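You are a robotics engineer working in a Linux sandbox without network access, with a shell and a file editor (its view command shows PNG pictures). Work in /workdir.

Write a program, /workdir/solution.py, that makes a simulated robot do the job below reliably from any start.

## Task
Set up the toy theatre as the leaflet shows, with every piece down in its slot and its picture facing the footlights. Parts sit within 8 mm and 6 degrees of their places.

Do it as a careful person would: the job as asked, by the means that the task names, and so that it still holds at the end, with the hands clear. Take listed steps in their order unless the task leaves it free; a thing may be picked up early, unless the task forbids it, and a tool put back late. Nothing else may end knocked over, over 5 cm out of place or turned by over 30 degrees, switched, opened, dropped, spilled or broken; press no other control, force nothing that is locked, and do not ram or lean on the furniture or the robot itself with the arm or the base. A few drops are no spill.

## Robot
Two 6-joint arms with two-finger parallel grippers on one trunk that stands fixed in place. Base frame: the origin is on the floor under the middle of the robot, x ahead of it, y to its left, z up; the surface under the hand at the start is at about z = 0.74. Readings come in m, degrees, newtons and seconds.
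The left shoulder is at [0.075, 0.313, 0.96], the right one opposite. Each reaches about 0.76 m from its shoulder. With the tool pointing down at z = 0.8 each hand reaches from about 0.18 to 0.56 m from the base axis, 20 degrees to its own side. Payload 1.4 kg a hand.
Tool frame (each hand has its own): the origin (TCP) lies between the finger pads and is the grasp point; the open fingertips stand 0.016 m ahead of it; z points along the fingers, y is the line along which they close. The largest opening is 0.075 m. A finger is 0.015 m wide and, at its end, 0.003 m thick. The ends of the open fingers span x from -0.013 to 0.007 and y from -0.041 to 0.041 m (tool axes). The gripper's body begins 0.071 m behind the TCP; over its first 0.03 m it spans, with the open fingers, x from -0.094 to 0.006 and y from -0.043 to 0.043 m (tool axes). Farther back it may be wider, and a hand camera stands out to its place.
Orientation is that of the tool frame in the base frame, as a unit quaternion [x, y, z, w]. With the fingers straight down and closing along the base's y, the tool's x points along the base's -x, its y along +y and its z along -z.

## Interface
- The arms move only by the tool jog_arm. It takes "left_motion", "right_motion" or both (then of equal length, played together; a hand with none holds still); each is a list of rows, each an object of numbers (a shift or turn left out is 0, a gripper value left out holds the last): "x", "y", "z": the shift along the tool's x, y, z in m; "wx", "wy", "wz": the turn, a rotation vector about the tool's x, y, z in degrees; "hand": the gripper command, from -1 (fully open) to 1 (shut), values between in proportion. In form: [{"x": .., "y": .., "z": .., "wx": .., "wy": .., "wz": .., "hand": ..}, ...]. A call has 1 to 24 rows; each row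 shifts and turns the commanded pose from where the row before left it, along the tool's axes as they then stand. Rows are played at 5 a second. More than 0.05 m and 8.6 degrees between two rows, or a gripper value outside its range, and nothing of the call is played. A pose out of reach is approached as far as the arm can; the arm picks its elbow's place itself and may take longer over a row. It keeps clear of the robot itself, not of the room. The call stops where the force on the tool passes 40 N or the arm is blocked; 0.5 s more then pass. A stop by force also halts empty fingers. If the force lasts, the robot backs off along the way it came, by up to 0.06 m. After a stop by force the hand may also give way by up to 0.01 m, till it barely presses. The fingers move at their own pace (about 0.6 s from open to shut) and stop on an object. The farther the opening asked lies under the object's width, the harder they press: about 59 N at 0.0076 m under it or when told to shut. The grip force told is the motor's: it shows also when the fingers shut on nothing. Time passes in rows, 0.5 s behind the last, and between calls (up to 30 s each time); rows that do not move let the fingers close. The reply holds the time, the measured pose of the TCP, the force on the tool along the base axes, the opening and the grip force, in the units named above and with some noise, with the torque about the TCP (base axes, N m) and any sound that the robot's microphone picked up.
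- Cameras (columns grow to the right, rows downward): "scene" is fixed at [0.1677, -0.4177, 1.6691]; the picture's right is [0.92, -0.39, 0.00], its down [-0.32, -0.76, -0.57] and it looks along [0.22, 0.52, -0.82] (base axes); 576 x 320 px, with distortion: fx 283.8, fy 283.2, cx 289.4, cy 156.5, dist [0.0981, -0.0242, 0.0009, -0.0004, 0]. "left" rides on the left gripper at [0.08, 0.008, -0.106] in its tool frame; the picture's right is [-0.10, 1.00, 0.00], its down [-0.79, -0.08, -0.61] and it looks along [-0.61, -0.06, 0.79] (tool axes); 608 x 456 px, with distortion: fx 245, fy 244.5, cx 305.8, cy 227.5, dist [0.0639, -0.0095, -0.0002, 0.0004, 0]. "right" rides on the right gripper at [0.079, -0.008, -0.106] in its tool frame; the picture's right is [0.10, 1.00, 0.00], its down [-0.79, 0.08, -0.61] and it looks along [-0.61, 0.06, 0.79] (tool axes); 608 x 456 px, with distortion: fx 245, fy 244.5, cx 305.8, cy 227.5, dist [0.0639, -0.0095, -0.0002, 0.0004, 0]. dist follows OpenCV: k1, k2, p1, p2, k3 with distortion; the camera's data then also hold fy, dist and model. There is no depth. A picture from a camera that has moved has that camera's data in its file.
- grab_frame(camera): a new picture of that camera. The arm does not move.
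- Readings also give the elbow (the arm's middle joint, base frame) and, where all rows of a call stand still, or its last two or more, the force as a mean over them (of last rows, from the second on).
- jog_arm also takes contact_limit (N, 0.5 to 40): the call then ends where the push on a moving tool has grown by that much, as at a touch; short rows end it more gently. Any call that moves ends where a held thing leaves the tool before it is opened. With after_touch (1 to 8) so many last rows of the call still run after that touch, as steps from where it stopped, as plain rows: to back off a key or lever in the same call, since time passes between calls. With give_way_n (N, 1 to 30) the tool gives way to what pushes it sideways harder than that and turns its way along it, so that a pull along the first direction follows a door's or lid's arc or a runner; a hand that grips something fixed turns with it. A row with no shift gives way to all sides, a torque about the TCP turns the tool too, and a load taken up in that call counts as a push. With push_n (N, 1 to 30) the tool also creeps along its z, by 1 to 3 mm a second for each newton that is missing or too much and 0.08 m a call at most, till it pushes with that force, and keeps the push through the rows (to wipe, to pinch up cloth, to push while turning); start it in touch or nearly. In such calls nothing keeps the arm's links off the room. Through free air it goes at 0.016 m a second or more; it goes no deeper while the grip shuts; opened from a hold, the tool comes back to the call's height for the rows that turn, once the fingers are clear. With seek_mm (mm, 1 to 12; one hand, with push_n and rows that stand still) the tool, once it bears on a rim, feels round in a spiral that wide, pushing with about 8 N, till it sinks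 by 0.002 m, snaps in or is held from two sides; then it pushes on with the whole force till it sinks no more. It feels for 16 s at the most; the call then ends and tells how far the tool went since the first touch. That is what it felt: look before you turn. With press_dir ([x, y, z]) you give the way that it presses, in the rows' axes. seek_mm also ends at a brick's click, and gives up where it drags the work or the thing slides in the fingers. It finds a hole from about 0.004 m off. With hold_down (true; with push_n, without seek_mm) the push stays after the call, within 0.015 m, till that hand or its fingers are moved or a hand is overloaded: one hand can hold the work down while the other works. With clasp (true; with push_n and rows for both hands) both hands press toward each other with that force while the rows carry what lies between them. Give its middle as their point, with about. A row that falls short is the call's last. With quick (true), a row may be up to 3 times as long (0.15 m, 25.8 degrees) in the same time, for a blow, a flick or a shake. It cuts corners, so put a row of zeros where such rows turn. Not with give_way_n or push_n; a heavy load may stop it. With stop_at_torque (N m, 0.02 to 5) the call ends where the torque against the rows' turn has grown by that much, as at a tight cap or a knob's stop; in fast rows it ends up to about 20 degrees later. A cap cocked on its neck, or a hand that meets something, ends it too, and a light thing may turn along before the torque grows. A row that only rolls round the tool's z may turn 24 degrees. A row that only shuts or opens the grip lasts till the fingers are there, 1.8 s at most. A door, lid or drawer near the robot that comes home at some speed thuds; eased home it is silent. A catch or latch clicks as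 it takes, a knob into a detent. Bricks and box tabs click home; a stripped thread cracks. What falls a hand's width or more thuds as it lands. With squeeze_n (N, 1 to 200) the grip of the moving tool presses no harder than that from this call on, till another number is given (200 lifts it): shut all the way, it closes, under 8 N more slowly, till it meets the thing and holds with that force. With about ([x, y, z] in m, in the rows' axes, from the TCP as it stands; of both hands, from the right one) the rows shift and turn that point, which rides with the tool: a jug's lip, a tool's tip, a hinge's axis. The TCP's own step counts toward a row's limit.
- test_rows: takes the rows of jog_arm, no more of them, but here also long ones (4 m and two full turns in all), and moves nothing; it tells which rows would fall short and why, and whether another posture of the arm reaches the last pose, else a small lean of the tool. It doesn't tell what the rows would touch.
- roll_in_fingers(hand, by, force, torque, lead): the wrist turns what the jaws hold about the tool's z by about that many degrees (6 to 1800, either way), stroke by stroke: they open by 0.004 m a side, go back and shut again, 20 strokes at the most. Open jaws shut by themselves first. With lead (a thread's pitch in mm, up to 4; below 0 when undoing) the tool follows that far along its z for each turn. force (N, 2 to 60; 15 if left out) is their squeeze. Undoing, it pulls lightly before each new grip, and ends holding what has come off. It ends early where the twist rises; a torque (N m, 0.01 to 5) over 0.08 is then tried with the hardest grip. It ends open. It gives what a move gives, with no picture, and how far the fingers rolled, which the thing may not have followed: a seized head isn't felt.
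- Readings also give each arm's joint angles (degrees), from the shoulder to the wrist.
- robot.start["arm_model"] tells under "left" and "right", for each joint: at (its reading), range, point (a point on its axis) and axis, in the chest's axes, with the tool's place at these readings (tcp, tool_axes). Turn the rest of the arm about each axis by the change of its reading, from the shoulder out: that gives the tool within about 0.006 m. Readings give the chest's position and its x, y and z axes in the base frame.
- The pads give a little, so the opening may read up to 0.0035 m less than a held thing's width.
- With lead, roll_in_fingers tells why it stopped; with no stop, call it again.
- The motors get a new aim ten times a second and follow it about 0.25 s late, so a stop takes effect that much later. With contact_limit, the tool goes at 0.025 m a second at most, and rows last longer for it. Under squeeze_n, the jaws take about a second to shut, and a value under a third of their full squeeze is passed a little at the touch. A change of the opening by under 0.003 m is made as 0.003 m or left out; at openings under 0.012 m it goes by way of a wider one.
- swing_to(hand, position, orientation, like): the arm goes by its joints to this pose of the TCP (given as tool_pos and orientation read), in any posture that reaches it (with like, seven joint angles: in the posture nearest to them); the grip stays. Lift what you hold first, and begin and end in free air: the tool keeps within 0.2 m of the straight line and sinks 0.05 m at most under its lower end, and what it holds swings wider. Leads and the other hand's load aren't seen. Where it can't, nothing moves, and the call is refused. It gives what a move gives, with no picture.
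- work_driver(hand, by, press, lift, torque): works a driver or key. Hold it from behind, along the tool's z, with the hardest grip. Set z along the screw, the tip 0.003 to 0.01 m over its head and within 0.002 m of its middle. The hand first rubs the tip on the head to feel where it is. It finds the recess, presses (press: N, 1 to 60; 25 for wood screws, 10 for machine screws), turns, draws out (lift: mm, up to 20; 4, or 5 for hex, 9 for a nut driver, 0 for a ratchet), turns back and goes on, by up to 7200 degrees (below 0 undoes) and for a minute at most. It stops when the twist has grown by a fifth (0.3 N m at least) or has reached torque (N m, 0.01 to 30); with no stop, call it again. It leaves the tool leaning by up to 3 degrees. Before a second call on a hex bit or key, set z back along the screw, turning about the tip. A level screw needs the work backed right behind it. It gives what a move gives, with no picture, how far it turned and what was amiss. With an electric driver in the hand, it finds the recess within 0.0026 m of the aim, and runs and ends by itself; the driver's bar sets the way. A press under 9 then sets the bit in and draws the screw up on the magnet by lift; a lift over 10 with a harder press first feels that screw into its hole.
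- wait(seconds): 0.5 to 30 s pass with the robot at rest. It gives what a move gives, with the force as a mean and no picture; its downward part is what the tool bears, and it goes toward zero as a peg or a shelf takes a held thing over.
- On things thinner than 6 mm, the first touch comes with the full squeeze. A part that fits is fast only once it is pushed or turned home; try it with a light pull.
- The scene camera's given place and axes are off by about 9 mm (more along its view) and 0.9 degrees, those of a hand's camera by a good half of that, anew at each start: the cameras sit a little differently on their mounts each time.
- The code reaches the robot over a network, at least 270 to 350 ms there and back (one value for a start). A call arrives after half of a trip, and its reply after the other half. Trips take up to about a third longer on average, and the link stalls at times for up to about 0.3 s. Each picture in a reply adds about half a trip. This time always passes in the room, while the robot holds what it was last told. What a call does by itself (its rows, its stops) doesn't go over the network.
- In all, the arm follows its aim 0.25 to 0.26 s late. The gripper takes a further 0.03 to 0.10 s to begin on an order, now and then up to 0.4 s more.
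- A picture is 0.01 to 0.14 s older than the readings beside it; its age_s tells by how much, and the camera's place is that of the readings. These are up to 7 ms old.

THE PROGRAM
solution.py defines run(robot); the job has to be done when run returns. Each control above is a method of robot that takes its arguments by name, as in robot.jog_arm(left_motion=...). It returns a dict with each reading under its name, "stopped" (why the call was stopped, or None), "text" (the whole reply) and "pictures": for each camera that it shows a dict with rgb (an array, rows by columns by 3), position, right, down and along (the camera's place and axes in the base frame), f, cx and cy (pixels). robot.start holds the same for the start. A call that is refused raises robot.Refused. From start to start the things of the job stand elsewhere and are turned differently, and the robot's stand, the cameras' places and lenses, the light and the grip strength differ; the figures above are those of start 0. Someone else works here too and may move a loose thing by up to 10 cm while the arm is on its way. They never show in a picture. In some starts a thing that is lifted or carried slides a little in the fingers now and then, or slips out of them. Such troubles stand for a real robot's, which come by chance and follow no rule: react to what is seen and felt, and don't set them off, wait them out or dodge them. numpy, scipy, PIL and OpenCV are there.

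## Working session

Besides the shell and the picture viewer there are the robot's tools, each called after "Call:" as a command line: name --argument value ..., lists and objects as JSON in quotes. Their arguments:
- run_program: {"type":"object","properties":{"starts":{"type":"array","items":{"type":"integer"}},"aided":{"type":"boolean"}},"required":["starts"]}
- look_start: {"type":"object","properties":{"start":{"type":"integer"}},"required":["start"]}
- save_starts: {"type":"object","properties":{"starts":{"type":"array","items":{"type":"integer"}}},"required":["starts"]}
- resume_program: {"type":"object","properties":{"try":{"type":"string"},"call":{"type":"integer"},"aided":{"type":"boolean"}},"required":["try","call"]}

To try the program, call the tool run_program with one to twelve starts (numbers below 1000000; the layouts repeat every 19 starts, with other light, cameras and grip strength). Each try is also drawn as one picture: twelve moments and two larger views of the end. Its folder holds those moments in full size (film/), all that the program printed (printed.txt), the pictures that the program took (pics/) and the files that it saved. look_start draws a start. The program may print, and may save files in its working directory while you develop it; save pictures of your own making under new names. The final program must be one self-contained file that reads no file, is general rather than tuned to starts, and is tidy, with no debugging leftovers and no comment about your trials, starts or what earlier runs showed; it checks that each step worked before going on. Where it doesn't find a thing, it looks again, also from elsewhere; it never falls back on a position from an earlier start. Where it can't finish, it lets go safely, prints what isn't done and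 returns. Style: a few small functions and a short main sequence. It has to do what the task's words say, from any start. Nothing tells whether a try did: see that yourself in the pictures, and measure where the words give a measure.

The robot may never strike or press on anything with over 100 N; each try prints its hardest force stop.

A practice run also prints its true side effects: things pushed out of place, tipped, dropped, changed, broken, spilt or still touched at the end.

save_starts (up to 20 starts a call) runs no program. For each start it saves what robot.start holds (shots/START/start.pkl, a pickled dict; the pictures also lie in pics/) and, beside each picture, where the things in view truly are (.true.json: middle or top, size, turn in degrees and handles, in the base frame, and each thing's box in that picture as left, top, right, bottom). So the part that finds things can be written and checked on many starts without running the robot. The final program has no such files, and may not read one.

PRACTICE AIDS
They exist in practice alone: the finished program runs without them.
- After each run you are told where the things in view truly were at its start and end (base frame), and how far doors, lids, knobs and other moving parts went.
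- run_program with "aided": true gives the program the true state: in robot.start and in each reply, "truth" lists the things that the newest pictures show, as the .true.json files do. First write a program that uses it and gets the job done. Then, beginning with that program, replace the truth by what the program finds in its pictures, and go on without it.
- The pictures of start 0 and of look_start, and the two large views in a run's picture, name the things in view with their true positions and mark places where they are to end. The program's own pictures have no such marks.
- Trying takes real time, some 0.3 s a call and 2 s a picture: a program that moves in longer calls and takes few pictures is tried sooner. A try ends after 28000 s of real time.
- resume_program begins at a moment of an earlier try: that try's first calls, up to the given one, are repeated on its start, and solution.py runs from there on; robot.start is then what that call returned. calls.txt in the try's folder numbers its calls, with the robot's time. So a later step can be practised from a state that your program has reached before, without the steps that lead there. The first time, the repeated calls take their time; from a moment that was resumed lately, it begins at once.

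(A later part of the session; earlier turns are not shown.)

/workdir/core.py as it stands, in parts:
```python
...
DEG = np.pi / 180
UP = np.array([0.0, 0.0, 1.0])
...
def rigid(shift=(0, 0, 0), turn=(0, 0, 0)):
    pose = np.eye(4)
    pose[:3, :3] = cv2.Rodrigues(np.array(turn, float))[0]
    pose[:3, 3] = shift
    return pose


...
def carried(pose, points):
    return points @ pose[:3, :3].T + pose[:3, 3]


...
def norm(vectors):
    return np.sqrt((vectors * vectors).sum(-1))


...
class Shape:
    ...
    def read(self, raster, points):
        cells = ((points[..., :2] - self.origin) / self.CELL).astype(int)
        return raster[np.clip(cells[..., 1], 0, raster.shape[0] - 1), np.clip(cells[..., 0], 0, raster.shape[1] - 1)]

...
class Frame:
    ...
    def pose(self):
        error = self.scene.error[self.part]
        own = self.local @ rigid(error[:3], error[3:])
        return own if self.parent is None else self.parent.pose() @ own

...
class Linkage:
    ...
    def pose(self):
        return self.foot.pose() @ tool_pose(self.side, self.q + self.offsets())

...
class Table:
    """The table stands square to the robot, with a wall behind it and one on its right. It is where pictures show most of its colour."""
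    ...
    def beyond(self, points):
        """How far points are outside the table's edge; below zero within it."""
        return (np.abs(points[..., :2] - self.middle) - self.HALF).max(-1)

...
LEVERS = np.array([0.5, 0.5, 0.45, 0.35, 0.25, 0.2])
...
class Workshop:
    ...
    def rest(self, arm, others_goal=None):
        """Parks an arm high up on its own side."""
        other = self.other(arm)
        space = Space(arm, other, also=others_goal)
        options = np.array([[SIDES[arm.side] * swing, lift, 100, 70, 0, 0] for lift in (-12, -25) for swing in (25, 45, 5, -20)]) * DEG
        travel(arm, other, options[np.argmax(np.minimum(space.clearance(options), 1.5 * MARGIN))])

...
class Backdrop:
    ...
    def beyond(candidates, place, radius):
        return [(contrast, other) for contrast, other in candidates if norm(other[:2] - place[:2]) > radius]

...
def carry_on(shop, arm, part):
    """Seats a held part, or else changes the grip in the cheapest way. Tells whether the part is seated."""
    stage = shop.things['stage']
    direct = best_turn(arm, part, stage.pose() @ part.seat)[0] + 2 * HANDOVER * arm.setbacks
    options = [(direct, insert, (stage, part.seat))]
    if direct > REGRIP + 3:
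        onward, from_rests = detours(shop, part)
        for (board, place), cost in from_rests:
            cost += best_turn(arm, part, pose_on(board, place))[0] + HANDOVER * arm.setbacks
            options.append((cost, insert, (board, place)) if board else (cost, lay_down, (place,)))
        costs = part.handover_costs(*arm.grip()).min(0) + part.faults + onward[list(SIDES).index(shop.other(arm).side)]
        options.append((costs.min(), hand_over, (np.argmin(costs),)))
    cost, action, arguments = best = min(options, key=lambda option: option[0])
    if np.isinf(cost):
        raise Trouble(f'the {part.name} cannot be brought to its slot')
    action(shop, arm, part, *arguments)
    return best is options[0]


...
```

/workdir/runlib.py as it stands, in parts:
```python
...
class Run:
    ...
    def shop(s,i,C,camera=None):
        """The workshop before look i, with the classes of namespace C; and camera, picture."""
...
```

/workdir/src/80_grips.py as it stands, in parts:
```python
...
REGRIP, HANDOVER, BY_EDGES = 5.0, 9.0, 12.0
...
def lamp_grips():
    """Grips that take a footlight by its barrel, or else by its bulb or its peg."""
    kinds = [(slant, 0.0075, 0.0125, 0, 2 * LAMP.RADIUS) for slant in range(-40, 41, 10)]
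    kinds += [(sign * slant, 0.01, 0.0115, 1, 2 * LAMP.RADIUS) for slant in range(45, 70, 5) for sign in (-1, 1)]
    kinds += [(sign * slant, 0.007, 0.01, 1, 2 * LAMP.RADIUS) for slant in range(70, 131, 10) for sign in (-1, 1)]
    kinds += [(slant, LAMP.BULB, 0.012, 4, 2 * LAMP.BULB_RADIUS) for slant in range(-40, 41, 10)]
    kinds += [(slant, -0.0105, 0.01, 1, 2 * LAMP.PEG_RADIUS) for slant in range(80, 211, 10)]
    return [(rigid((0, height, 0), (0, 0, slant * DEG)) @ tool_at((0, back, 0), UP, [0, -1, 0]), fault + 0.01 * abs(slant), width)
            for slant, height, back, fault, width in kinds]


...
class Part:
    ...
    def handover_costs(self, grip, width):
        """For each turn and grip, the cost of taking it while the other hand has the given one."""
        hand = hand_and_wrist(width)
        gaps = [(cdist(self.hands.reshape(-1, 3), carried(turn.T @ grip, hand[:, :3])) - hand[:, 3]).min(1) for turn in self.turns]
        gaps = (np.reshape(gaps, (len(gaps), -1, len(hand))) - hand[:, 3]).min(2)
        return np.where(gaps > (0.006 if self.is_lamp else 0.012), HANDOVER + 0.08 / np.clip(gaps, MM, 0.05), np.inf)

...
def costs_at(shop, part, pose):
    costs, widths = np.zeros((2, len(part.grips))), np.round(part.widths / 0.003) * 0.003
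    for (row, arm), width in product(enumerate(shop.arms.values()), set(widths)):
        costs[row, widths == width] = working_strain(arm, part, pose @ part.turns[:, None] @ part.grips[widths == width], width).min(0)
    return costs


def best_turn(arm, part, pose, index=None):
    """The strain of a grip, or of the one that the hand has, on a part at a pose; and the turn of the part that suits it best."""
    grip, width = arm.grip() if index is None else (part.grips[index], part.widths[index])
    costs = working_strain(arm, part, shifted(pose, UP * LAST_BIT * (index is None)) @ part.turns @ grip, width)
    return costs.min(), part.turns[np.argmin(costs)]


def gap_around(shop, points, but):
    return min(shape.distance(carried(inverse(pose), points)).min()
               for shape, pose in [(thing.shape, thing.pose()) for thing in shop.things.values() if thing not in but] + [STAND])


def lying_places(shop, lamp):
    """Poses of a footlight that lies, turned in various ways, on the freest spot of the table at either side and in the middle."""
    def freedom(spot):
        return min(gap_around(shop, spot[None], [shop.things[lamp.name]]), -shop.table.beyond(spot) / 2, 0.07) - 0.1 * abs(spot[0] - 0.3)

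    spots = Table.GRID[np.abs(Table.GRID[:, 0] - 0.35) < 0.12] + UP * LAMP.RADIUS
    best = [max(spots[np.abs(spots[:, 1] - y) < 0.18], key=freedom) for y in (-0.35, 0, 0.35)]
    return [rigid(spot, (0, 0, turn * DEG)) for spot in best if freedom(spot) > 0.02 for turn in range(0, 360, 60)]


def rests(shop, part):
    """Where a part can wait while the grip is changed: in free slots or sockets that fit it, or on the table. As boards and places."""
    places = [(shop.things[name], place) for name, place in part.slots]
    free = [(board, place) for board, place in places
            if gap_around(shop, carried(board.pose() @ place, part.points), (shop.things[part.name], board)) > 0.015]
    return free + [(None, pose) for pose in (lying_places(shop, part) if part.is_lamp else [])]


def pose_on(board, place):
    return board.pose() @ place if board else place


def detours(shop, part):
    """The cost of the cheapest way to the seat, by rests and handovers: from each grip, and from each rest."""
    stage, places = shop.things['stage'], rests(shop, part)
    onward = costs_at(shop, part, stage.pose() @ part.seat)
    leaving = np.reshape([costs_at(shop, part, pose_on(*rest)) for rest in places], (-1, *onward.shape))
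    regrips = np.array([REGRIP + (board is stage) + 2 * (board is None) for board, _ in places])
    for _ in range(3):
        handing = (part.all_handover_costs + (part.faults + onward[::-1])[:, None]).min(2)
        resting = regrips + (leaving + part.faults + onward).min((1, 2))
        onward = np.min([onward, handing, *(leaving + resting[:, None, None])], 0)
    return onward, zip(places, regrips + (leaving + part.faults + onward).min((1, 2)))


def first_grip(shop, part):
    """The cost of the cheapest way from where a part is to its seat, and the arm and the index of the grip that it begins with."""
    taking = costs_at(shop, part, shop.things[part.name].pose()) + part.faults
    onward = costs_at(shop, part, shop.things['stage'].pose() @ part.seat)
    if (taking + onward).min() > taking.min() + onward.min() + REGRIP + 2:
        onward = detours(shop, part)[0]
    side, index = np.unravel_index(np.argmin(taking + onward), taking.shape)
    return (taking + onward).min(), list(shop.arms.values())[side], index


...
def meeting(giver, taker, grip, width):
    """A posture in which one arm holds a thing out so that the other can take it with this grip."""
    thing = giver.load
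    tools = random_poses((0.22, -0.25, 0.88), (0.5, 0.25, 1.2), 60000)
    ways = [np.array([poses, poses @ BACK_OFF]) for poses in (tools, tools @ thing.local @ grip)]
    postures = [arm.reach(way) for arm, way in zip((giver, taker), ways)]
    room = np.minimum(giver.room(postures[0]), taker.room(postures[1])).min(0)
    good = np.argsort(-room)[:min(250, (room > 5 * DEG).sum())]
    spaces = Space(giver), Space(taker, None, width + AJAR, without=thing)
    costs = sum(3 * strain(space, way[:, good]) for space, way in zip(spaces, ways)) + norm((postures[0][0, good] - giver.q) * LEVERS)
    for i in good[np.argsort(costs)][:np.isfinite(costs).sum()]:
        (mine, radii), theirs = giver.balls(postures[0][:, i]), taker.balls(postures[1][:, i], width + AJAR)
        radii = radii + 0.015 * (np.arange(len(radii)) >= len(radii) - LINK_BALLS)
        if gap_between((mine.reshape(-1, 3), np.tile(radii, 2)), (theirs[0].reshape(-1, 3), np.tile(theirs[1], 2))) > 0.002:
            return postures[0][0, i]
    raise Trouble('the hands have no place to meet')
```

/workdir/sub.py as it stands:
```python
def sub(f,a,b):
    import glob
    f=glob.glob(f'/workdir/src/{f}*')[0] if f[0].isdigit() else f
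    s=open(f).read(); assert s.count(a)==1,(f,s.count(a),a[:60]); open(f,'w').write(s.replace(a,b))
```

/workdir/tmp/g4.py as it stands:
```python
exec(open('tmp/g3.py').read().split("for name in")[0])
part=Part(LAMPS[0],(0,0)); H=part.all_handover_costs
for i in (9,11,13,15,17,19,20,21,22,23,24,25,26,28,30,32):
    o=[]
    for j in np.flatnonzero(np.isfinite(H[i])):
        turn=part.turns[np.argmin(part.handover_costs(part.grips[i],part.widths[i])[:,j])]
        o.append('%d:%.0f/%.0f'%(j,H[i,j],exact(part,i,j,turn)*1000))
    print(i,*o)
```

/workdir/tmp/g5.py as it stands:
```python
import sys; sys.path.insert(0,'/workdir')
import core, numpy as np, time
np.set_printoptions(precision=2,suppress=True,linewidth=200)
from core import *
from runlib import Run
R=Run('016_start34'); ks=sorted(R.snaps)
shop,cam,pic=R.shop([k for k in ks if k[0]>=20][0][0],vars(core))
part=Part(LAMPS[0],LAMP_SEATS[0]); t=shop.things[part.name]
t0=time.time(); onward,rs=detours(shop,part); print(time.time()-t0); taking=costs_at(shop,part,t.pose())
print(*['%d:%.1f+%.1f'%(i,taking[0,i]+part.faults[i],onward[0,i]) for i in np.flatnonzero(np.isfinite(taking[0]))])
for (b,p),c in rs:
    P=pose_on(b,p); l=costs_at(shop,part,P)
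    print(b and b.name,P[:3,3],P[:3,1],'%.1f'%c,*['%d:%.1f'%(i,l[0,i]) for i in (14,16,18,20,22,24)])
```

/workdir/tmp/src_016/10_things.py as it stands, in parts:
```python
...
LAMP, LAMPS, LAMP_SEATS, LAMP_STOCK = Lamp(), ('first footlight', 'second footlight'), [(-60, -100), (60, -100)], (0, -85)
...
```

```bash
cd /workdir && python3 - <<'E'
from sub import sub
s=open('src/80_grips.py').read()
a=s.index('def lying_places'); b=s.index('def first_grip')
s=s[:a]+'''def rests(shop, part):
    """Where a part can wait while the grip is changed: the free slots or sockets that fit it, as boards and places on them."""
    places = [(shop.things[name], place) for name, place in part.slots]
    return [(board, place) for board, place in places
            if gap_around(shop, carried(board.pose() @ place, part.points), (shop.things[part.name], board)) > 0.015]


def detours(shop, part):
    """The cost of the cheapest way to the seat, by rests and handovers: from each grip, and from each rest."""
    def resting():
        return REGRIP + (leaving + part.faults + onward).min((1, 2)) + [board is stage for board, _ in places]

    stage, places = shop.things['stage'], rests(shop, part)
    onward = costs_at(shop, part, stage.pose() @ part.seat)
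    leaving = np.reshape([costs_at(shop, part, board.pose() @ place) for board, place in places], (-1, *onward.shape))
    for _ in range(3):
        handing = (part.all_handover_costs + (part.faults + onward[::-1])[:, None]).min(2)
        onward = np.min([onward, handing, *(leaving + resting()[:, None, None])], 0)
    return onward, zip(places, resting())


'''+s[b:]
open('src/80_grips.py','w').write(s)
sub('80','gaps > (0.006 if self.is_lamp else 0.012)','gaps > (0.009 if self.is_lamp else 0.012)')
sub('80','''for space, way in zip(spaces, ways)) + norm((postures[0][0, good] - giver.q) * LEVERS)
''','''for space, way in zip(spaces, ways)) + norm((postures[0][0, good] - giver.q) * LEVERS)
    costs += 10 * tools[good, 2, 3]
''')
sub('90','''        for (board, place), cost in from_rests:
            cost += best_turn(arm, part, pose_on(board, place))[0] + HANDOVER * arm.setbacks
            options.append((cost, insert, (board, place)) if board else (cost, lay_down, (place,)))
''','''        options += [(best_turn(arm, part, board.pose() @ place)[0] + cost + HANDOVER * arm.setbacks, insert, (board, place))
                    for (board, place), cost in from_rests]
''')
E
python3 build.py dev.py && (nohup python3 oracle.py 15 11 0 1 2 3 4 5 6 7 8 9 10 12 13 14 16 17 18 > tmp/oracle_a.txt 2>&1 &) ; sleep 300; cat tmp/oracle_a.txt
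```

```text
2331 lines
== 15 []: 
   [8] first footlight: the first footlight cannot be reached
   [10] Not done: first footlight, second footlight, teal wave, blue wave, ship, castle, lighthouse, tree, cliff, sky, arch
   calls 11 robot 24 real 179 cpu 178
== 11 []: 
   [191] The theatre is set up.
   calls 192 robot 530 real 70 cpu 70
== 0 []: REST right lighthouse right holder [-71. -30. 0.] | REST right cliff right holder [-71. -30. 0.] | REST right arch right holder [ 0. 90. 0.]
   [246] The theatre is set up.
   calls 247 robot 704 real 125 cpu 124
```

```bash
cd /workdir && pkill -f oracle.py; python3 - <<'E'
from sub import sub
s=open('src/80_grips.py').read()
a=s.index('def rests('); b=s.index('def first_grip')
s=s[:a]+'''def lying_places(shop, lamp):
    """Poses of a footlight that lies, turned in various ways, on the freest spot of the table at either side and in the middle."""
    def freedom(spot):
        return min(gap_around(shop, spot[None], [shop.things[lamp.name]]), -shop.table.beyond(spot) / 2, 0.07) - 0.1 * abs(spot[0] - 0.3)

    spots = Table.GRID[np.abs(Table.GRID[:, 0] - 0.35) < 0.12] + UP * LAMP.RADIUS
    best = [max(spots[np.abs(spots[:, 1] - y) < 0.18], key=freedom) for y in (-0.35, 0, 0.35)]
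    return [rigid(spot, (0, 0, turn * DEG)) for spot in best if freedom(spot) > 0.02 for turn in range(0, 360, 45)]


def rests(shop, part):
    """Where a part can wait while the grip is changed: in free slots or sockets that fit it, or on the table. As boards and places."""
    places = [(shop.things[name], place) for name, place in part.slots]
    free = [(board, place) for board, place in places
            if gap_around(shop, carried(board.pose() @ place, part.points), (shop.things[part.name], board)) > 0.015]
    return free + [(None, pose) for pose in (lying_places(shop, part) if part.is_lamp else [])]


def pose_on(board, place):
    return board.pose() @ place if board else place


def detours(shop, part):
    """The cost of the cheapest way to the seat, by rests and handovers: from each grip, and from each rest."""
    def resting():
        return REGRIP + (leaving + part.faults + onward).min((1, 2)) + [board in (stage, None) for board, _ in places]

    stage, places = shop.things['stage'], rests(shop, part)
    onward = costs_at(shop, part, stage.pose() @ part.seat)
    leaving = np.reshape([costs_at(shop, part, pose_on(*rest)) for rest in places], (-1, *onward.shape))
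    for _ in range(4):
        handing = (part.all_handover_costs + (part.faults + onward[::-1])[:, None]).min(2)
        onward = np.min([onward, handing, *(leaving + resting()[:, None, None])], 0)
    return onward, zip(places, resting())


'''+s[b:]
open('src/80_grips.py','w').write(s)
sub('80','gaps > (0.009 if self.is_lamp else 0.012)','gaps > (0.008 if self.is_lamp else 0.012)')
sub('80','''[(sign * slant, 0.007, 0.01, 1, 2 * LAMP.RADIUS) for slant''','''[(sign * slant, 0.0055 - 0.002 * sign, 0.01, 1, 2 * LAMP.RADIUS) for slant''')
sub('90','''        options += [(best_turn(arm, part, board.pose() @ place)[0] + cost + HANDOVER * arm.setbacks, insert, (board, place))
                    for (board, place), cost in from_rests]
''','''        for (board, place), cost in from_rests:
            cost += best_turn(arm, part, pose_on(board, place))[0] + HANDOVER * arm.setbacks
            options.append((cost, insert, (board, place)) if board else (cost, lay_down, (place,)))
''')
E
python3 build.py dev.py && python3 tmp/g5.py | cut -c1-120 && sed -i 's/for i in (9,11,13,15,17,19,20,21,22,23,24,25,26,28,30,32)/for i in (18,20,22,23,24,26,28)/' tmp/g4.py && python3 tmp/g4.py; grep -n "PEG\|BULB" src/10_things.py | head
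```

```text
2347 lines
6.977505683898926
14:6.2+35.8 16:5.7+33.6 18:5.3+33.3 20:7.1+35.2 22:6.2+23.5 24:7.0+21.9
stage [0.31 0.22 0.79] [ 0. -0.  1.] 11.4 14:inf 16:inf 18:inf 20:inf 22:inf 24:inf
stage [0.3  0.1  0.79] [ 0. -0.  1.] 11.4 14:inf 16:inf 18:inf 20:inf 22:inf 24:inf
left holder [0.31 0.48 0.77] [-0. -0.  1.] 10.4 14:inf 16:inf 18:inf 20:inf 22:inf 24:inf
right holder [ 0.28 -0.17  0.77] [ 0. -0.  1.] 10.8 14:inf 16:inf 18:inf 20:inf 22:inf 24:inf
None [ 0.31 -0.39  0.75] [0. 1. 0.] 29.5 14:inf 16:inf 18:inf 20:inf 22:inf 24:inf
None [ 0.31 -0.39  0.75] [-0.71  0.71  0.  ] 29.4 14:inf 16:inf 18:inf 20:inf 22:inf 24:inf
None [ 0.31 -0.39  0.75] [-1.  0.  0.] 29.4 14:inf 16:inf 18:inf 20:inf 22:inf 24:inf
None [ 0.31 -0.39  0.75] [-0.71 -0.71  0.  ] 30.3 14:inf 16:inf 18:inf 20:inf 22:inf 24:inf
None [ 0.31 -0.39  0.75] [-0. -1.  0.] 30.0 14:inf 16:inf 18:inf 20:inf 22:inf 24:inf
None [ 0.31 -0.39  0.75] [ 0.71 -0.71  0.  ] 15.0 14:inf 16:inf 18:inf 20:inf 22:inf 24:inf
None [ 0.31 -0.39  0.75] [ 1. -0.  0.] 29.9 14:inf 16:inf 18:inf 20:inf 22:inf 24:inf
None [ 0.31 -0.39  0.75] [0.71 0.71 0.  ] 29.8 14:inf 16:inf 18:inf 20:inf 22:inf 24:inf
None [ 0.25 -0.01  0.75] [0. 1. 0.] 30.0 14:inf 16:inf 18:inf 20:5.2 22:4.3 24:3.5
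None [ 0.25 -0.01  0.75] [-0.71  0.71  0.  ] 33.3 14:inf 16:inf 18:inf 20:inf 22:inf 24:3.5
None [ 0.25 -0.01  0.75] [-1.  0.  0.] inf 14:inf 16:inf 18:inf 20:inf 22:inf 24:inf
None [ 0.25 -0.01  0.75] [-0.71 -0.71  0.  ] 33.4 14:inf 16:inf 18:inf 20:inf 22:inf 24:3.8
None [ 0.25 -0.01  0.75] [-0. -1.  0.] 29.4 14:inf 16:inf 18:inf 20:inf 22:inf 24:inf
None [ 0.25 -0.01  0.75] [ 0.71 -0.71  0.  ] 30.1 14:inf 16:inf 18:inf 20:inf 22:inf 24:inf
None [ 0.25 -0.01  0.75] [ 1. -0.  0.] inf 14:inf 16:inf 18:inf 20:inf 22:inf 24:inf
None [ 0.25 -0.01  0.75] [0.71 0.71 0.  ] 29.9 14:inf 16:3.7 18:3.4 20:5.3 22:4.3 24:inf
None [0.25 0.33 0.75] [0. 1. 0.] 30.5 14:inf 16:inf 18:inf 20:6.0 22:4.8 24:4.1
None [0.25 0.33 0.75] [-0.71  0.71  0.  ] 33.6 14:inf 16:inf 18:inf 20:inf 22:inf 24:3.8
None [0.25 0.33 0.75] [-1.  0.  0.] inf 14:inf 16:inf 18:inf 20:inf 22:inf 24:inf
None [0.25 0.33 0.75] [-0.71 -0.71  0.  ] 30.1 14:inf 16:inf 18:inf 20:inf 22:inf 24:3.7
None [0.25 0.33 0.75] [-0. -1.  0.] 30.3 14:inf 16:4.4 18:3.8 20:5.8 22:4.8 24:3.9
None [0.25 0.33 0.75] [ 0.71 -0.71  0.  ] 44.6 14:inf 16:inf 18:inf 20:inf 22:inf 24:inf
None [0.25 0.33 0.75] [ 1. -0.  0.] inf 14:inf 16:inf 18:inf 20:inf 22:inf 24:inf
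None [0.25 0.33 0.75] [0.71 0.71 0.  ] 44.5 14:inf 16:inf 18:inf 20:inf 22:inf 24:inf
18 45:19/5 46:18/5 47:17/6 48:17/7 49:17/7 50:18/6 51:18/6 52:19/6 53:19/5 54:19/5
20
22 33:18/5 34:19/5 35:19/5
23 45:18/7 46:17/8 47:16/9 48:16/8 49:16/8 50:17/8 51:17/8 52:17/7 53:17/7 54:18/8
24 33:17/7 34:17/7 35:17/7 36:17/7 37:17/7 38:18/6 39:18/7
26 33:16/9 34:16/9 35:16/9 36:16/9 37:16/9 38:17/8 39:17/8 40:18/8
28 33:16/11 34:16/11 35:16/11 36:16/12 37:16/12 38:16/11 39:16/10 40:18/8
141:    PEG, PEG_RADIUS, BARREL, RADIUS, BULB, BULB_RADIUS = np.array([14, 3, 12.3, 9, 19, 7]) * MM
142:    low, high = np.array([-RADIUS, -PEG, -RADIUS]), np.array([RADIUS, BULB + BULB_RADIUS, RADIUS])
147:        return np.array([outside_both(out - self.PEG_RADIUS, np.maximum(y, -self.PEG - y)),
148:                         outside_both(out - self.RADIUS, np.maximum(y - self.BARREL, -y)), np.hypot(out, y - self.BULB) - self.BULB_RADIUS])
160:        lines += [self.BULB_RADIUS * (np.cos(angles) * side + np.sin(angles) * unit(np.cross(side, eye - self.BULB * y))) + self.BULB * y]
162:                  for radius, length in ((self.RADIUS, self.BARREL), (self.PEG_RADIUS, 2 * MM - self.PEG))]
```

```bash
cd /workdir && (nohup python3 oracle.py 15 7 0 1 2 3 4 5 6 8 9 10 12 13 14 16 17 18 > tmp/oracle_a.txt 2>&1 &) ; sleep 330; cat tmp/oracle_a.txt
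```

```text
== 15 []: HAND_OVER left first footlight 33 | HAND_OVER left sky 83 | REST right lighthouse right holder [-71. -30. 0.]
   [225] The theatre is set up.
   calls 226 robot 620 real 119 cpu 119
== 7 []: HAND_OVER right sky 442 | HAND_OVER right arch 551 | REST left castle stage [-100. -36. 0.] | REST right castle right holder [-71. -30. 0.] | REST right lighthouse right holder [-71. -30. 0.] | REST right tree stage [-100. -36. 0.]
   [289] The theatre is set up.
   calls 290 robot 832 real 169 cpu 168
== 0 []: REST right lighthouse right holder [-71. -30. 0.] | REST right cliff right holder [-71. -30. 0.] | REST right arch right holder [ 0. 90. 0.]
   [246] The theatre is set up.
   calls 247 robot 704 real 127 cpu 126
== 1 []: HAND_OVER left sky 19 | REST left castle stage [-100. -36. 0.] | REST right lighthouse right holder [-71. -30. 0.] | REST left tree stage [-100. -36. 0.]
   [256] The theatre is set up.
   calls 257 robot 705 real 122 cpu 121
```

```bash
cd /workdir; cat tmp/oracle_a.txt | grep -v calls | cut -c1-260; pgrep -fc oracle.py; tail -5 solution.py
```

```text
== 15 []: HAND_OVER left first footlight 33 | HAND_OVER left sky 83 | REST right lighthouse right holder [-71. -30. 0.]
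   [225] The theatre is set up.
== 7 []: HAND_OVER right sky 442 | HAND_OVER right arch 551 | REST left castle stage [-100. -36. 0.] | REST right castle right holder [-71. -30. 0.] | REST right lighthouse right holder [-71. -30. 0.] | REST right tree stage [-100. -36. 0.]
   [289] The theatre is set up.
== 0 []: REST right lighthouse right holder [-71. -30. 0.] | REST right cliff right holder [-71. -30. 0.] | REST right arch right holder [ 0. 90. 0.]
   [246] The theatre is set up.
== 1 []: HAND_OVER left sky 19 | REST left castle stage [-100. -36. 0.] | REST right lighthouse right holder [-71. -30. 0.] | REST left tree stage [-100. -36. 0.]
   [256] The theatre is set up.
== 2 []: SLIDE right holder [ 428. -373. 772.] right teal wave 113 | HAND_OVER right sky 432 | REST left castle stage [-100. -36. 0.]
   [235] The theatre is set up.
== 3 []: SLIDE right holder [ 415. -200. 772.] right ship 274 | SLIDE left holder [509. 416. 772.] left blue wave 57 | HAND_OVER left sky 441 | REST left castle right holder [-71. -30. 0.] | REST right castle right holder [-71. -30. 0.] | REST right lighthouse
   [295] The theatre is set up.
== 4 []: SLIDE right holder [ 427. -302. 772.] right ship 345 | REST right teal wave stage [ 0. -8. 0.] | REST left castle stage [-100. -36. 0.] | REST right lighthouse right holder [-71. -30. 0.] | REST left sky left holder [ 0. 90. 0.]
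   [271] The theatre is set up.
== 5 []: SLIDE left holder [343. 350. 772.] left blue wave 445 | REST left castle stage [-100. -36. 0.] | REST right lighthouse stage [100. -36. 0.]
   [238] The theatre is set up.
== 6 []: SLIDE right holder [ 433. -359. 772.] right ship 345 | HAND_OVER right teal wave 207 | REST left castle stage [-100. -36. 0.] | REST right lighthouse stage [-100. -36. 0.]
   [244] The theatre is set up.
== 8 []: HAND_OVER left arch 36 | REST right second footlight right holder [ 0. -85. 0.] | REST right lighthouse right holder [-71. -30. 0.] | REST right cliff right holder [-71. -30. 0.]
   [253] The theatre is set up.
== 9 []: REST left castle stage [-100. -36. 0.] | REST right lighthouse stage [100. -36. 0.] | REST left sky left holder [ 0. 90. 0.]
   [239] The theatre is set up.
== 10 []: SLIDE left holder [417. 414. 772.] left blue wave 95 | HAND_OVER left sky 432
   [218] The theatre is set up.
3
        try: body(rec)
        except Exception: say(traceback.format_exc()); builtins.print(traceback.format_exc()[-900:])
        rec.save(); builtins.print('calls', len(rec.log), 'robot', round(rec.t), 'real', round(_time.time() - t), 'cpu', round(_time.process_time()))
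    return run
run = recorded(run)
```

Call:
run_program --starts '[34,3,7,8,10,12]'

```text
start 34: the simulator could not run this start; take another

start 3: the simulator could not run this start; take another

start 7: the program ran to its end; ended at 1597 s after 575 calls; force stops 0; side effects: none; picture: runs/017_start7/film.png
truly, at the start (base frame, m): theatre stage middle [0.511, -0.059, 0.764], turned -87.0 degrees; blue wave cutout middle [0.468, 0.289, 0.786], turned -101.0 degrees; ship cutout middle [0.416, -0.338, 0.81], turned -86.0 degrees; teal wave cutout middle [0.425, -0.467, 0.775], turned -86.0 degrees; lighthouse cutout middle [0.485, -0.463, 0.829], turned -86.0 degrees; castle cutout middle [0.539, 0.337, 0.826], turned -101.0 degrees; tree cutout middle [0.516, 0.219, 0.834], turned -101.0 degrees; cliff cutout middle [0.477, -0.343, 0.832], turned -86.0 degrees; sky backdrop middle [0.586, 0.266, 0.841], turned -101.0 degrees; theatre arch middle [0.54, -0.399, 0.858], turned -86.0 degrees; brass footlight middle [0.34, 0.319, 0.76], turned 0.0 degrees; brass footlight middle [0.325, -0.189, 0.76], turned 88.0 degrees; scenery holder middle [0.498, 0.283, 0.756], turned -101.0 degrees; scenery holder middle [0.451, -0.405, 0.756], turned -86.0 degrees
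truly, at the end (base frame, m): theatre stage middle [0.489, -0.075, 0.764], turned -89.0 degrees; blue wave cutout middle [0.549, -0.074, 0.802], turned -89.0 degrees; ship cutout middle [0.515, -0.079, 0.826], turned -89.0 degrees; teal wave cutout middle [0.482, -0.075, 0.791], turned -89.0 degrees; lighthouse cutout middle [0.547, 0.015, 0.845], turned -89.0 degrees; castle cutout middle [0.551, -0.161, 0.842], turned -89.0 degrees; tree cutout middle [0.456, -0.175, 0.85], turned -89.0 degrees; cliff cutout middle [0.451, 0.024, 0.848], turned -89.0 degrees; sky backdrop middle [0.585, -0.072, 0.857], turned -89.0 degrees; theatre arch middle [0.414, -0.076, 0.874], turned -89.0 degrees; brass footlight middle [0.388, -0.017, 0.794], turned -138.0 degrees; brass footlight middle [0.391, -0.136, 0.794], turned -1.0 degrees; scenery holder middle [0.451, -0.405, 0.756], turned -86.0 degrees; scenery holder middle [0.472, 0.296, 0.756], turned -114.0 degrees
[183] castle: the left holder is not seen where it was
[187] castle: the left holder is not seen where it was
[191] castle: the left holder is not seen where it was
[406] sky: the left arm was stopped: stopped in row 12 (left hand): the held thing left the tool; the commanded pose is now the measured one
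[428] sky: the sky was not found
[488] sky: the stage is not seen where it was
[494] sky: the stage is not seen where it was
[500] sky: the sky has shifted in the fingers
[575] The theatre is set up.
calls 576 robot 1597 real 2739 cpu 439

start 8: the simulator could not run this start; take another

start 10: the program ran to its end; ended at 918 s after 339 calls; force stops 0; side effects: none; picture: runs/017_start10/film.png
truly, at the start (base frame, m): theatre stage middle [0.394, 0.112, 0.764], turned 1.0 degrees; blue wave cutout middle [0.446, 0.403, 0.786], turned -87.0 degrees; ship cutout middle [0.395, -0.099, 0.81], turned -91.0 degrees; teal wave cutout middle [0.392, -0.228, 0.775], turned -91.0 degrees; lighthouse cutout middle [0.452, -0.229, 0.829], turned -91.0 degrees; castle cutout middle [0.502, 0.466, 0.826], turned -87.0 degrees; tree cutout middle [0.51, 0.347, 0.834], turned -87.0 degrees; cliff cutout middle [0.455, -0.109, 0.832], turned -91.0 degrees; sky backdrop middle [0.566, 0.41, 0.841], turned -87.0 degrees; theatre arch middle [0.513, -0.17, 0.858], turned -91.0 degrees; brass footlight middle [0.328, 0.467, 0.76], turned -24.0 degrees; brass footlight middle [0.602, -0.17, 0.76], turned -38.0 degrees; scenery holder middle [0.476, 0.405, 0.756], turned -87.0 degrees; scenery holder middle [0.423, -0.168, 0.756], turned -91.0 degrees
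truly, at the end (base frame, m): theatre stage middle [0.394, 0.112, 0.764], turned 1.0 degrees; blue wave cutout middle [0.392, 0.172, 0.802], turned 1.0 degrees; ship cutout middle [0.399, 0.138, 0.826], turned 1.0 degrees; teal wave cutout middle [0.394, 0.103, 0.791], turned 1.0 degrees; lighthouse cutout middle [0.305, 0.17, 0.845], turned 1.0 degrees; castle cutout middle [0.481, 0.173, 0.842], turned 1.0 degrees; tree cutout middle [0.494, 0.077, 0.85], turned 1.0 degrees; cliff cutout middle [0.294, 0.074, 0.848], turned 1.0 degrees; sky backdrop middle [0.391, 0.208, 0.857], turned 1.0 degrees; theatre arch middle [0.395, 0.039, 0.874], turned 1.0 degrees; brass footlight middle [0.456, 0.012, 0.794], turned -15.0 degrees; brass footlight middle [0.336, 0.011, 0.794], turned -17.0 degrees; scenery holder middle [0.417, 0.417, 0.756], turned -86.0 degrees; scenery holder middle [0.423, -0.168, 0.756], turned -91.0 degrees
[339] The theatre is set up.
calls 340 robot 917 real 1947 cpu 212

start 12: the program ran to its end; ended at 991 s after 380 calls; force stops 0; side effects: none; picture: runs/017_start12/film.png
truly, at the start (base frame, m): theatre stage middle [0.464, 0.102, 0.764], turned -90.0 degrees; blue wave cutout middle [0.34, 0.437, 0.786], turned -100.0 degrees; ship cutout middle [0.525, -0.175, 0.81], turned -112.0 degrees; teal wave cutout middle [0.477, -0.295, 0.775], turned -112.0 degrees; lighthouse cutout middle [0.532, -0.318, 0.829], turned -112.0 degrees; castle cutout middle [0.409, 0.486, 0.826], turned -100.0 degrees; tree cutout middle [0.389, 0.368, 0.834], turned -100.0 degrees; cliff cutout middle [0.578, -0.206, 0.832], turned -112.0 degrees; sky backdrop middle [0.458, 0.417, 0.841], turned -100.0 degrees; theatre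 arch middle [0.61, -0.285, 0.858], turned -112.0 degrees; brass footlight middle [0.301, 0.169, 0.76], turned -113.0 degrees; brass footlight middle [0.312, -0.073, 0.76], turned -128.0 degrees; scenery holder middle [0.369, 0.432, 0.756], turned -100.0 degrees; scenery holder middle [0.527, -0.251, 0.756], turned -112.0 degrees
truly, at the end (base frame, m): theatre stage middle [0.464, 0.102, 0.764], turned -90.0 degrees; blue wave cutout middle [0.524, 0.102, 0.802], turned -90.0 degrees; ship cutout middle [0.49, 0.097, 0.826], turned -90.0 degrees; teal wave cutout middle [0.457, 0.103, 0.791], turned -90.0 degrees; lighthouse cutout middle [0.525, 0.19, 0.845], turned -90.0 degrees; castle cutout middle [0.525, 0.014, 0.842], turned -90.0 degrees; tree cutout middle [0.429, 0.002, 0.85], turned -90.0 degrees; cliff cutout middle [0.428, 0.203, 0.848], turned -90.0 degrees; sky backdrop middle [0.56, 0.103, 0.857], turned -90.0 degrees; theatre arch middle [0.392, 0.102, 0.874], turned -90.0 degrees; brass footlight middle [0.364, 0.163, 0.794], turned 39.0 degrees; brass footlight middle [0.364, 0.042, 0.794], turned -108.0 degrees; scenery holder middle [0.369, 0.432, 0.756], turned -100.0 degrees; scenery holder middle [0.527, -0.251, 0.756], turned -112.0 degrees
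[306] sky: the sky has shifted in the fingers
[380] The theatre is set up.
calls 381 robot 991 real 2060 cpu 220
```

```bash
cd /workdir; ls runs | tail -8; for d in runs/017_start34 runs/017_start3 runs/017_start8; do ls $d 2>/dev/null | head -5; done; free -g | head -2; grep -v calls tmp/oracle_a.txt | tail -12 | cut -c1-220
```

```text
016_start24
016_start34
017_start10
017_start12
017_start3
017_start34
017_start7
017_start8
dev.txt
pics
printed.txt
solution.py
v000_left.jpg
dev.txt
pics
printed.txt
solution.py
v000_left.jpg
dev.txt
pics
printed.txt
solution.py
v000_left.jpg
               total        used        free      shared  buff/cache   available
Mem:               3           0           3           0           0           3
   [227] The theatre is set up.
== 13 []: REST left castle left holder [-60. 30. 0.] | REST right lighthouse right holder [-71. -30. 0.] | REST left tree stage [100. -36. 0.]
   [172] tree: no free way for the right arm
   [238] The theatre is set up.
== 14 []: SLIDE left holder [457. 395. 772.] left blue wave 140 | SLIDE right holder [ 391. -276. 772.] right ship 324 | REST right lighthouse right holder [-71. -30. 0.] | REST right cliff right holder [-71. -30. 0.] | 
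   [264] The theatre is set up.
== 16 []: HAND_OVER left sky 34 | REST right lighthouse stage [100. -36. 0.]
   [220] The theatre is set up.
== 17 []: SLIDE left holder [461. 359. 772.] left blue wave 57 | HAND_OVER left sky 46 | REST left castle stage [-100. -36. 0.] | REST right lighthouse stage [-100. -36. 0.]
   [251] The theatre is set up.
== 18 []: SLIDE right holder [ 411. -238. 772.] right ship 274 | REST left castle right holder [-71. -30. 0.] | REST right lighthouse stage [100. -36. 0.]
   [242] The theatre is set up.
```

View /workdir/runs/017_start7/film.png

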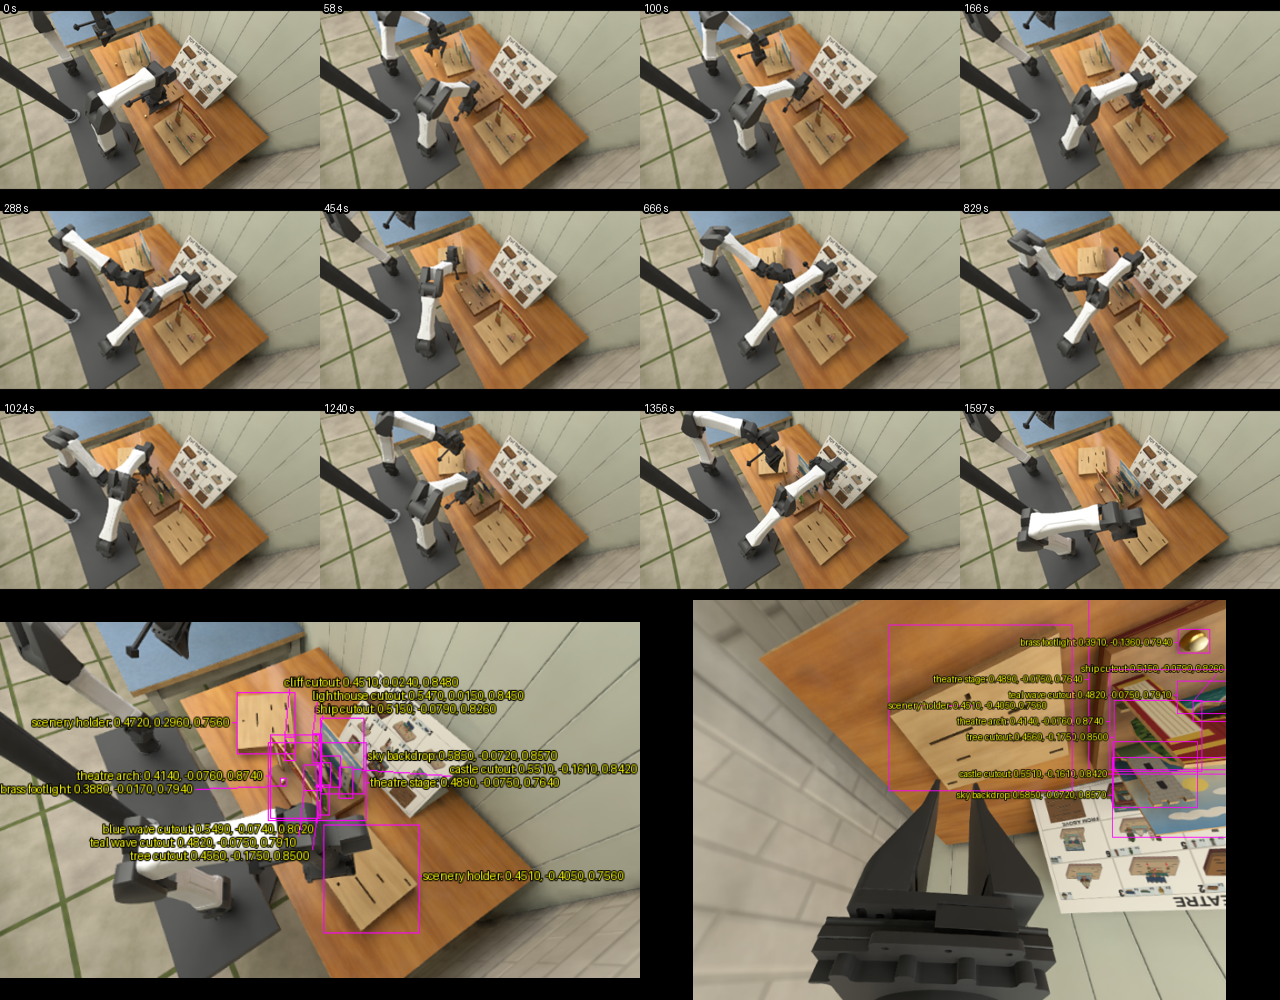

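```bash
cd /workdir && for s in 34 3 8; do echo == $s; tail -4 runs/017_start$s/dev.txt | cut -c1-200; tail -3 runs/017_start$s/printed.txt; ls -l --time-style=full-iso runs/017_start$s/dev.txt; done; dmesg 2>/dev/null | tail -5; cat /sys/fs/cgroup/memory.events 2>/dev/null; cat /sys/fs/cgroup/memory.max /sys/fs/cgroup/memory.peak 2>/dev/null; free -m
```

```text
== 34
[42 115s] look right left ho:0.93 stage:0.95 second :1.00 
[42 115s]   off_place first footlight [ -60. -100.   -0.] [ -60. -100.    0.] -> ([-0.2 -0.1] -4.16e-06) cpu 0.0
[42 115s]   first_grip  second footlight -> (28.8 left 24) cpu 4.3
[42 115s] TAKE  second footlight
-rw-r--r-- 1 agent agent 3572 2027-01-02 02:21:43.443061763 +0000 runs/017_start34/dev.txt
== 3
[50 110s]   off_place first footlight [ 66. -95.  13.] [  60. -100.    0.] -> ([5.8 5.2] 0.0134) cpu 0.0
[50 110s]   off_place first footlight [ 66. -95.  13.] [  60. -100.    0.] -> ([5.8 5.2] 0.0134) cpu 0.0
[51 113s]   line right miss [-0.3  0.8 -0.4] [-0.1 -0.1 -0.1] F [2.1, 2.4, -1.7]
[52 113s] look right right h:0.95 stage:0.82 leaflet:0.87 first f:0.94  grip[ 4.6 -0.1 -0.2  0.1  0.1  0. ] seat[  4.5  23.6  -4.3   1.1 -89.7   0.2]
-rw-r--r-- 1 agent agent 5375 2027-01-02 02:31:33.182618483 +0000 runs/017_start3/dev.txt
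== 8
[42 103s] TAKE  second footlight
[42 103s]   first_grip  second footlight -> (17.4 right 1) cpu 3.5
[42 103s]   grip [ 6. 18.  0.] z [-0.5  -0.87  0.  ] y [0. 0. 1.]
[42 103s] GRASP  right second footlight 1 [0. 0. 0.]
-rw-r--r-- 1 agent agent 3764 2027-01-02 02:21:29.603521457 +0000 runs/017_start8/dev.txt
               total        used        free      shared  buff/cache   available
Mem:            3984         365        3464          13         381        3618
Swap:              0           0           0
```

```bash
cd /workdir && grep -v "  line\|off_place" runs/017_start7/dev.txt | awk -F'[][ ]' '$2>=165 && $2<=200' | cut -c1-220
```

```text
[166 440s] look right left ho:0.97 
[168 444s]   got [-3.3  0.  -0.8  0.  -0.3  0. ] gap 0.0042
[170 450s] look right left ho:0.88 tree:0.35 
[172 454s] look right left ho:0.88 tree:0.38 
[174 458s] look right left ho:0.92 tree:0.57 
[178 464s] look right left ho:0.87 tree:0.32 
[178 464s] TAKE  castle
[178 464s]   first_grip  castle -> (14.4 left 76) cpu 9.4
[178 464s]   grip [ 28. 120.   0.] z [-0.87 -0.5   0.  ] y [0. 0. 1.]
[178 464s] GRASP  left castle 76 [0. 0. 0.]
[183 488s] look left left ho:0.59 
[183 488s] PRINT castle: the left holder is not seen where it was
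[184 488s] look scene right h:0.93 stage:0.90 leaflet:0.85 left ho:0.85 
[184 488s] TAKE  castle
[184 488s]   first_grip  castle -> (15.9 left 76) cpu 1.0
[184 488s]   grip [ 28. 120.   0.] z [-0.87 -0.5   0.  ] y [0. 0. 1.]
[184 488s] GRASP  left castle 76 [0. 0. 0.]
[187 496s] look left left ho:0.55 
[187 496s] PRINT castle: the left holder is not seen where it was
[188 496s] look scene right h:0.92 stage:0.92 leaflet:0.84 left ho:0.84 sky:0.59 
[188 496s] TAKE  castle
[188 496s]   first_grip  castle -> (17.8 left 76) cpu 1.0
[188 496s]   grip [ 28. 120.   0.] z [-0.87 -0.5   0.  ] y [0. 0. 1.]
[188 496s] GRASP  left castle 76 [0. 0. 0.]
[191 503s] look left left ho:0.60 
[191 503s] PRINT castle: the left holder is not seen where it was
[192 503s] look scene right h:0.92 stage:0.94 leaflet:0.83 left ho:0.84 
[192 503s] TAKE  castle
[192 503s]   first_grip  castle -> (18.1 left 183) cpu 1.1
[192 503s]   grip [ 12. 112.   0.] z [-0.5  -0.87  0.  ] y [0. 0. 1.]
[192 503s] GRASP  left castle 183 [0. 0. 0.]
[195 512s] look left left ho:0.84 
[197 515s] look left left ho:0.81 
[199 520s]   got [-1.2  0.   0.8  0.  -0.   0. ] gap 0.0042
[199 520s] HOLD left castle [ 11. 112.   0.]
[200 522s] INSERT  left castle stage [-100.  -36.    0.]
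```

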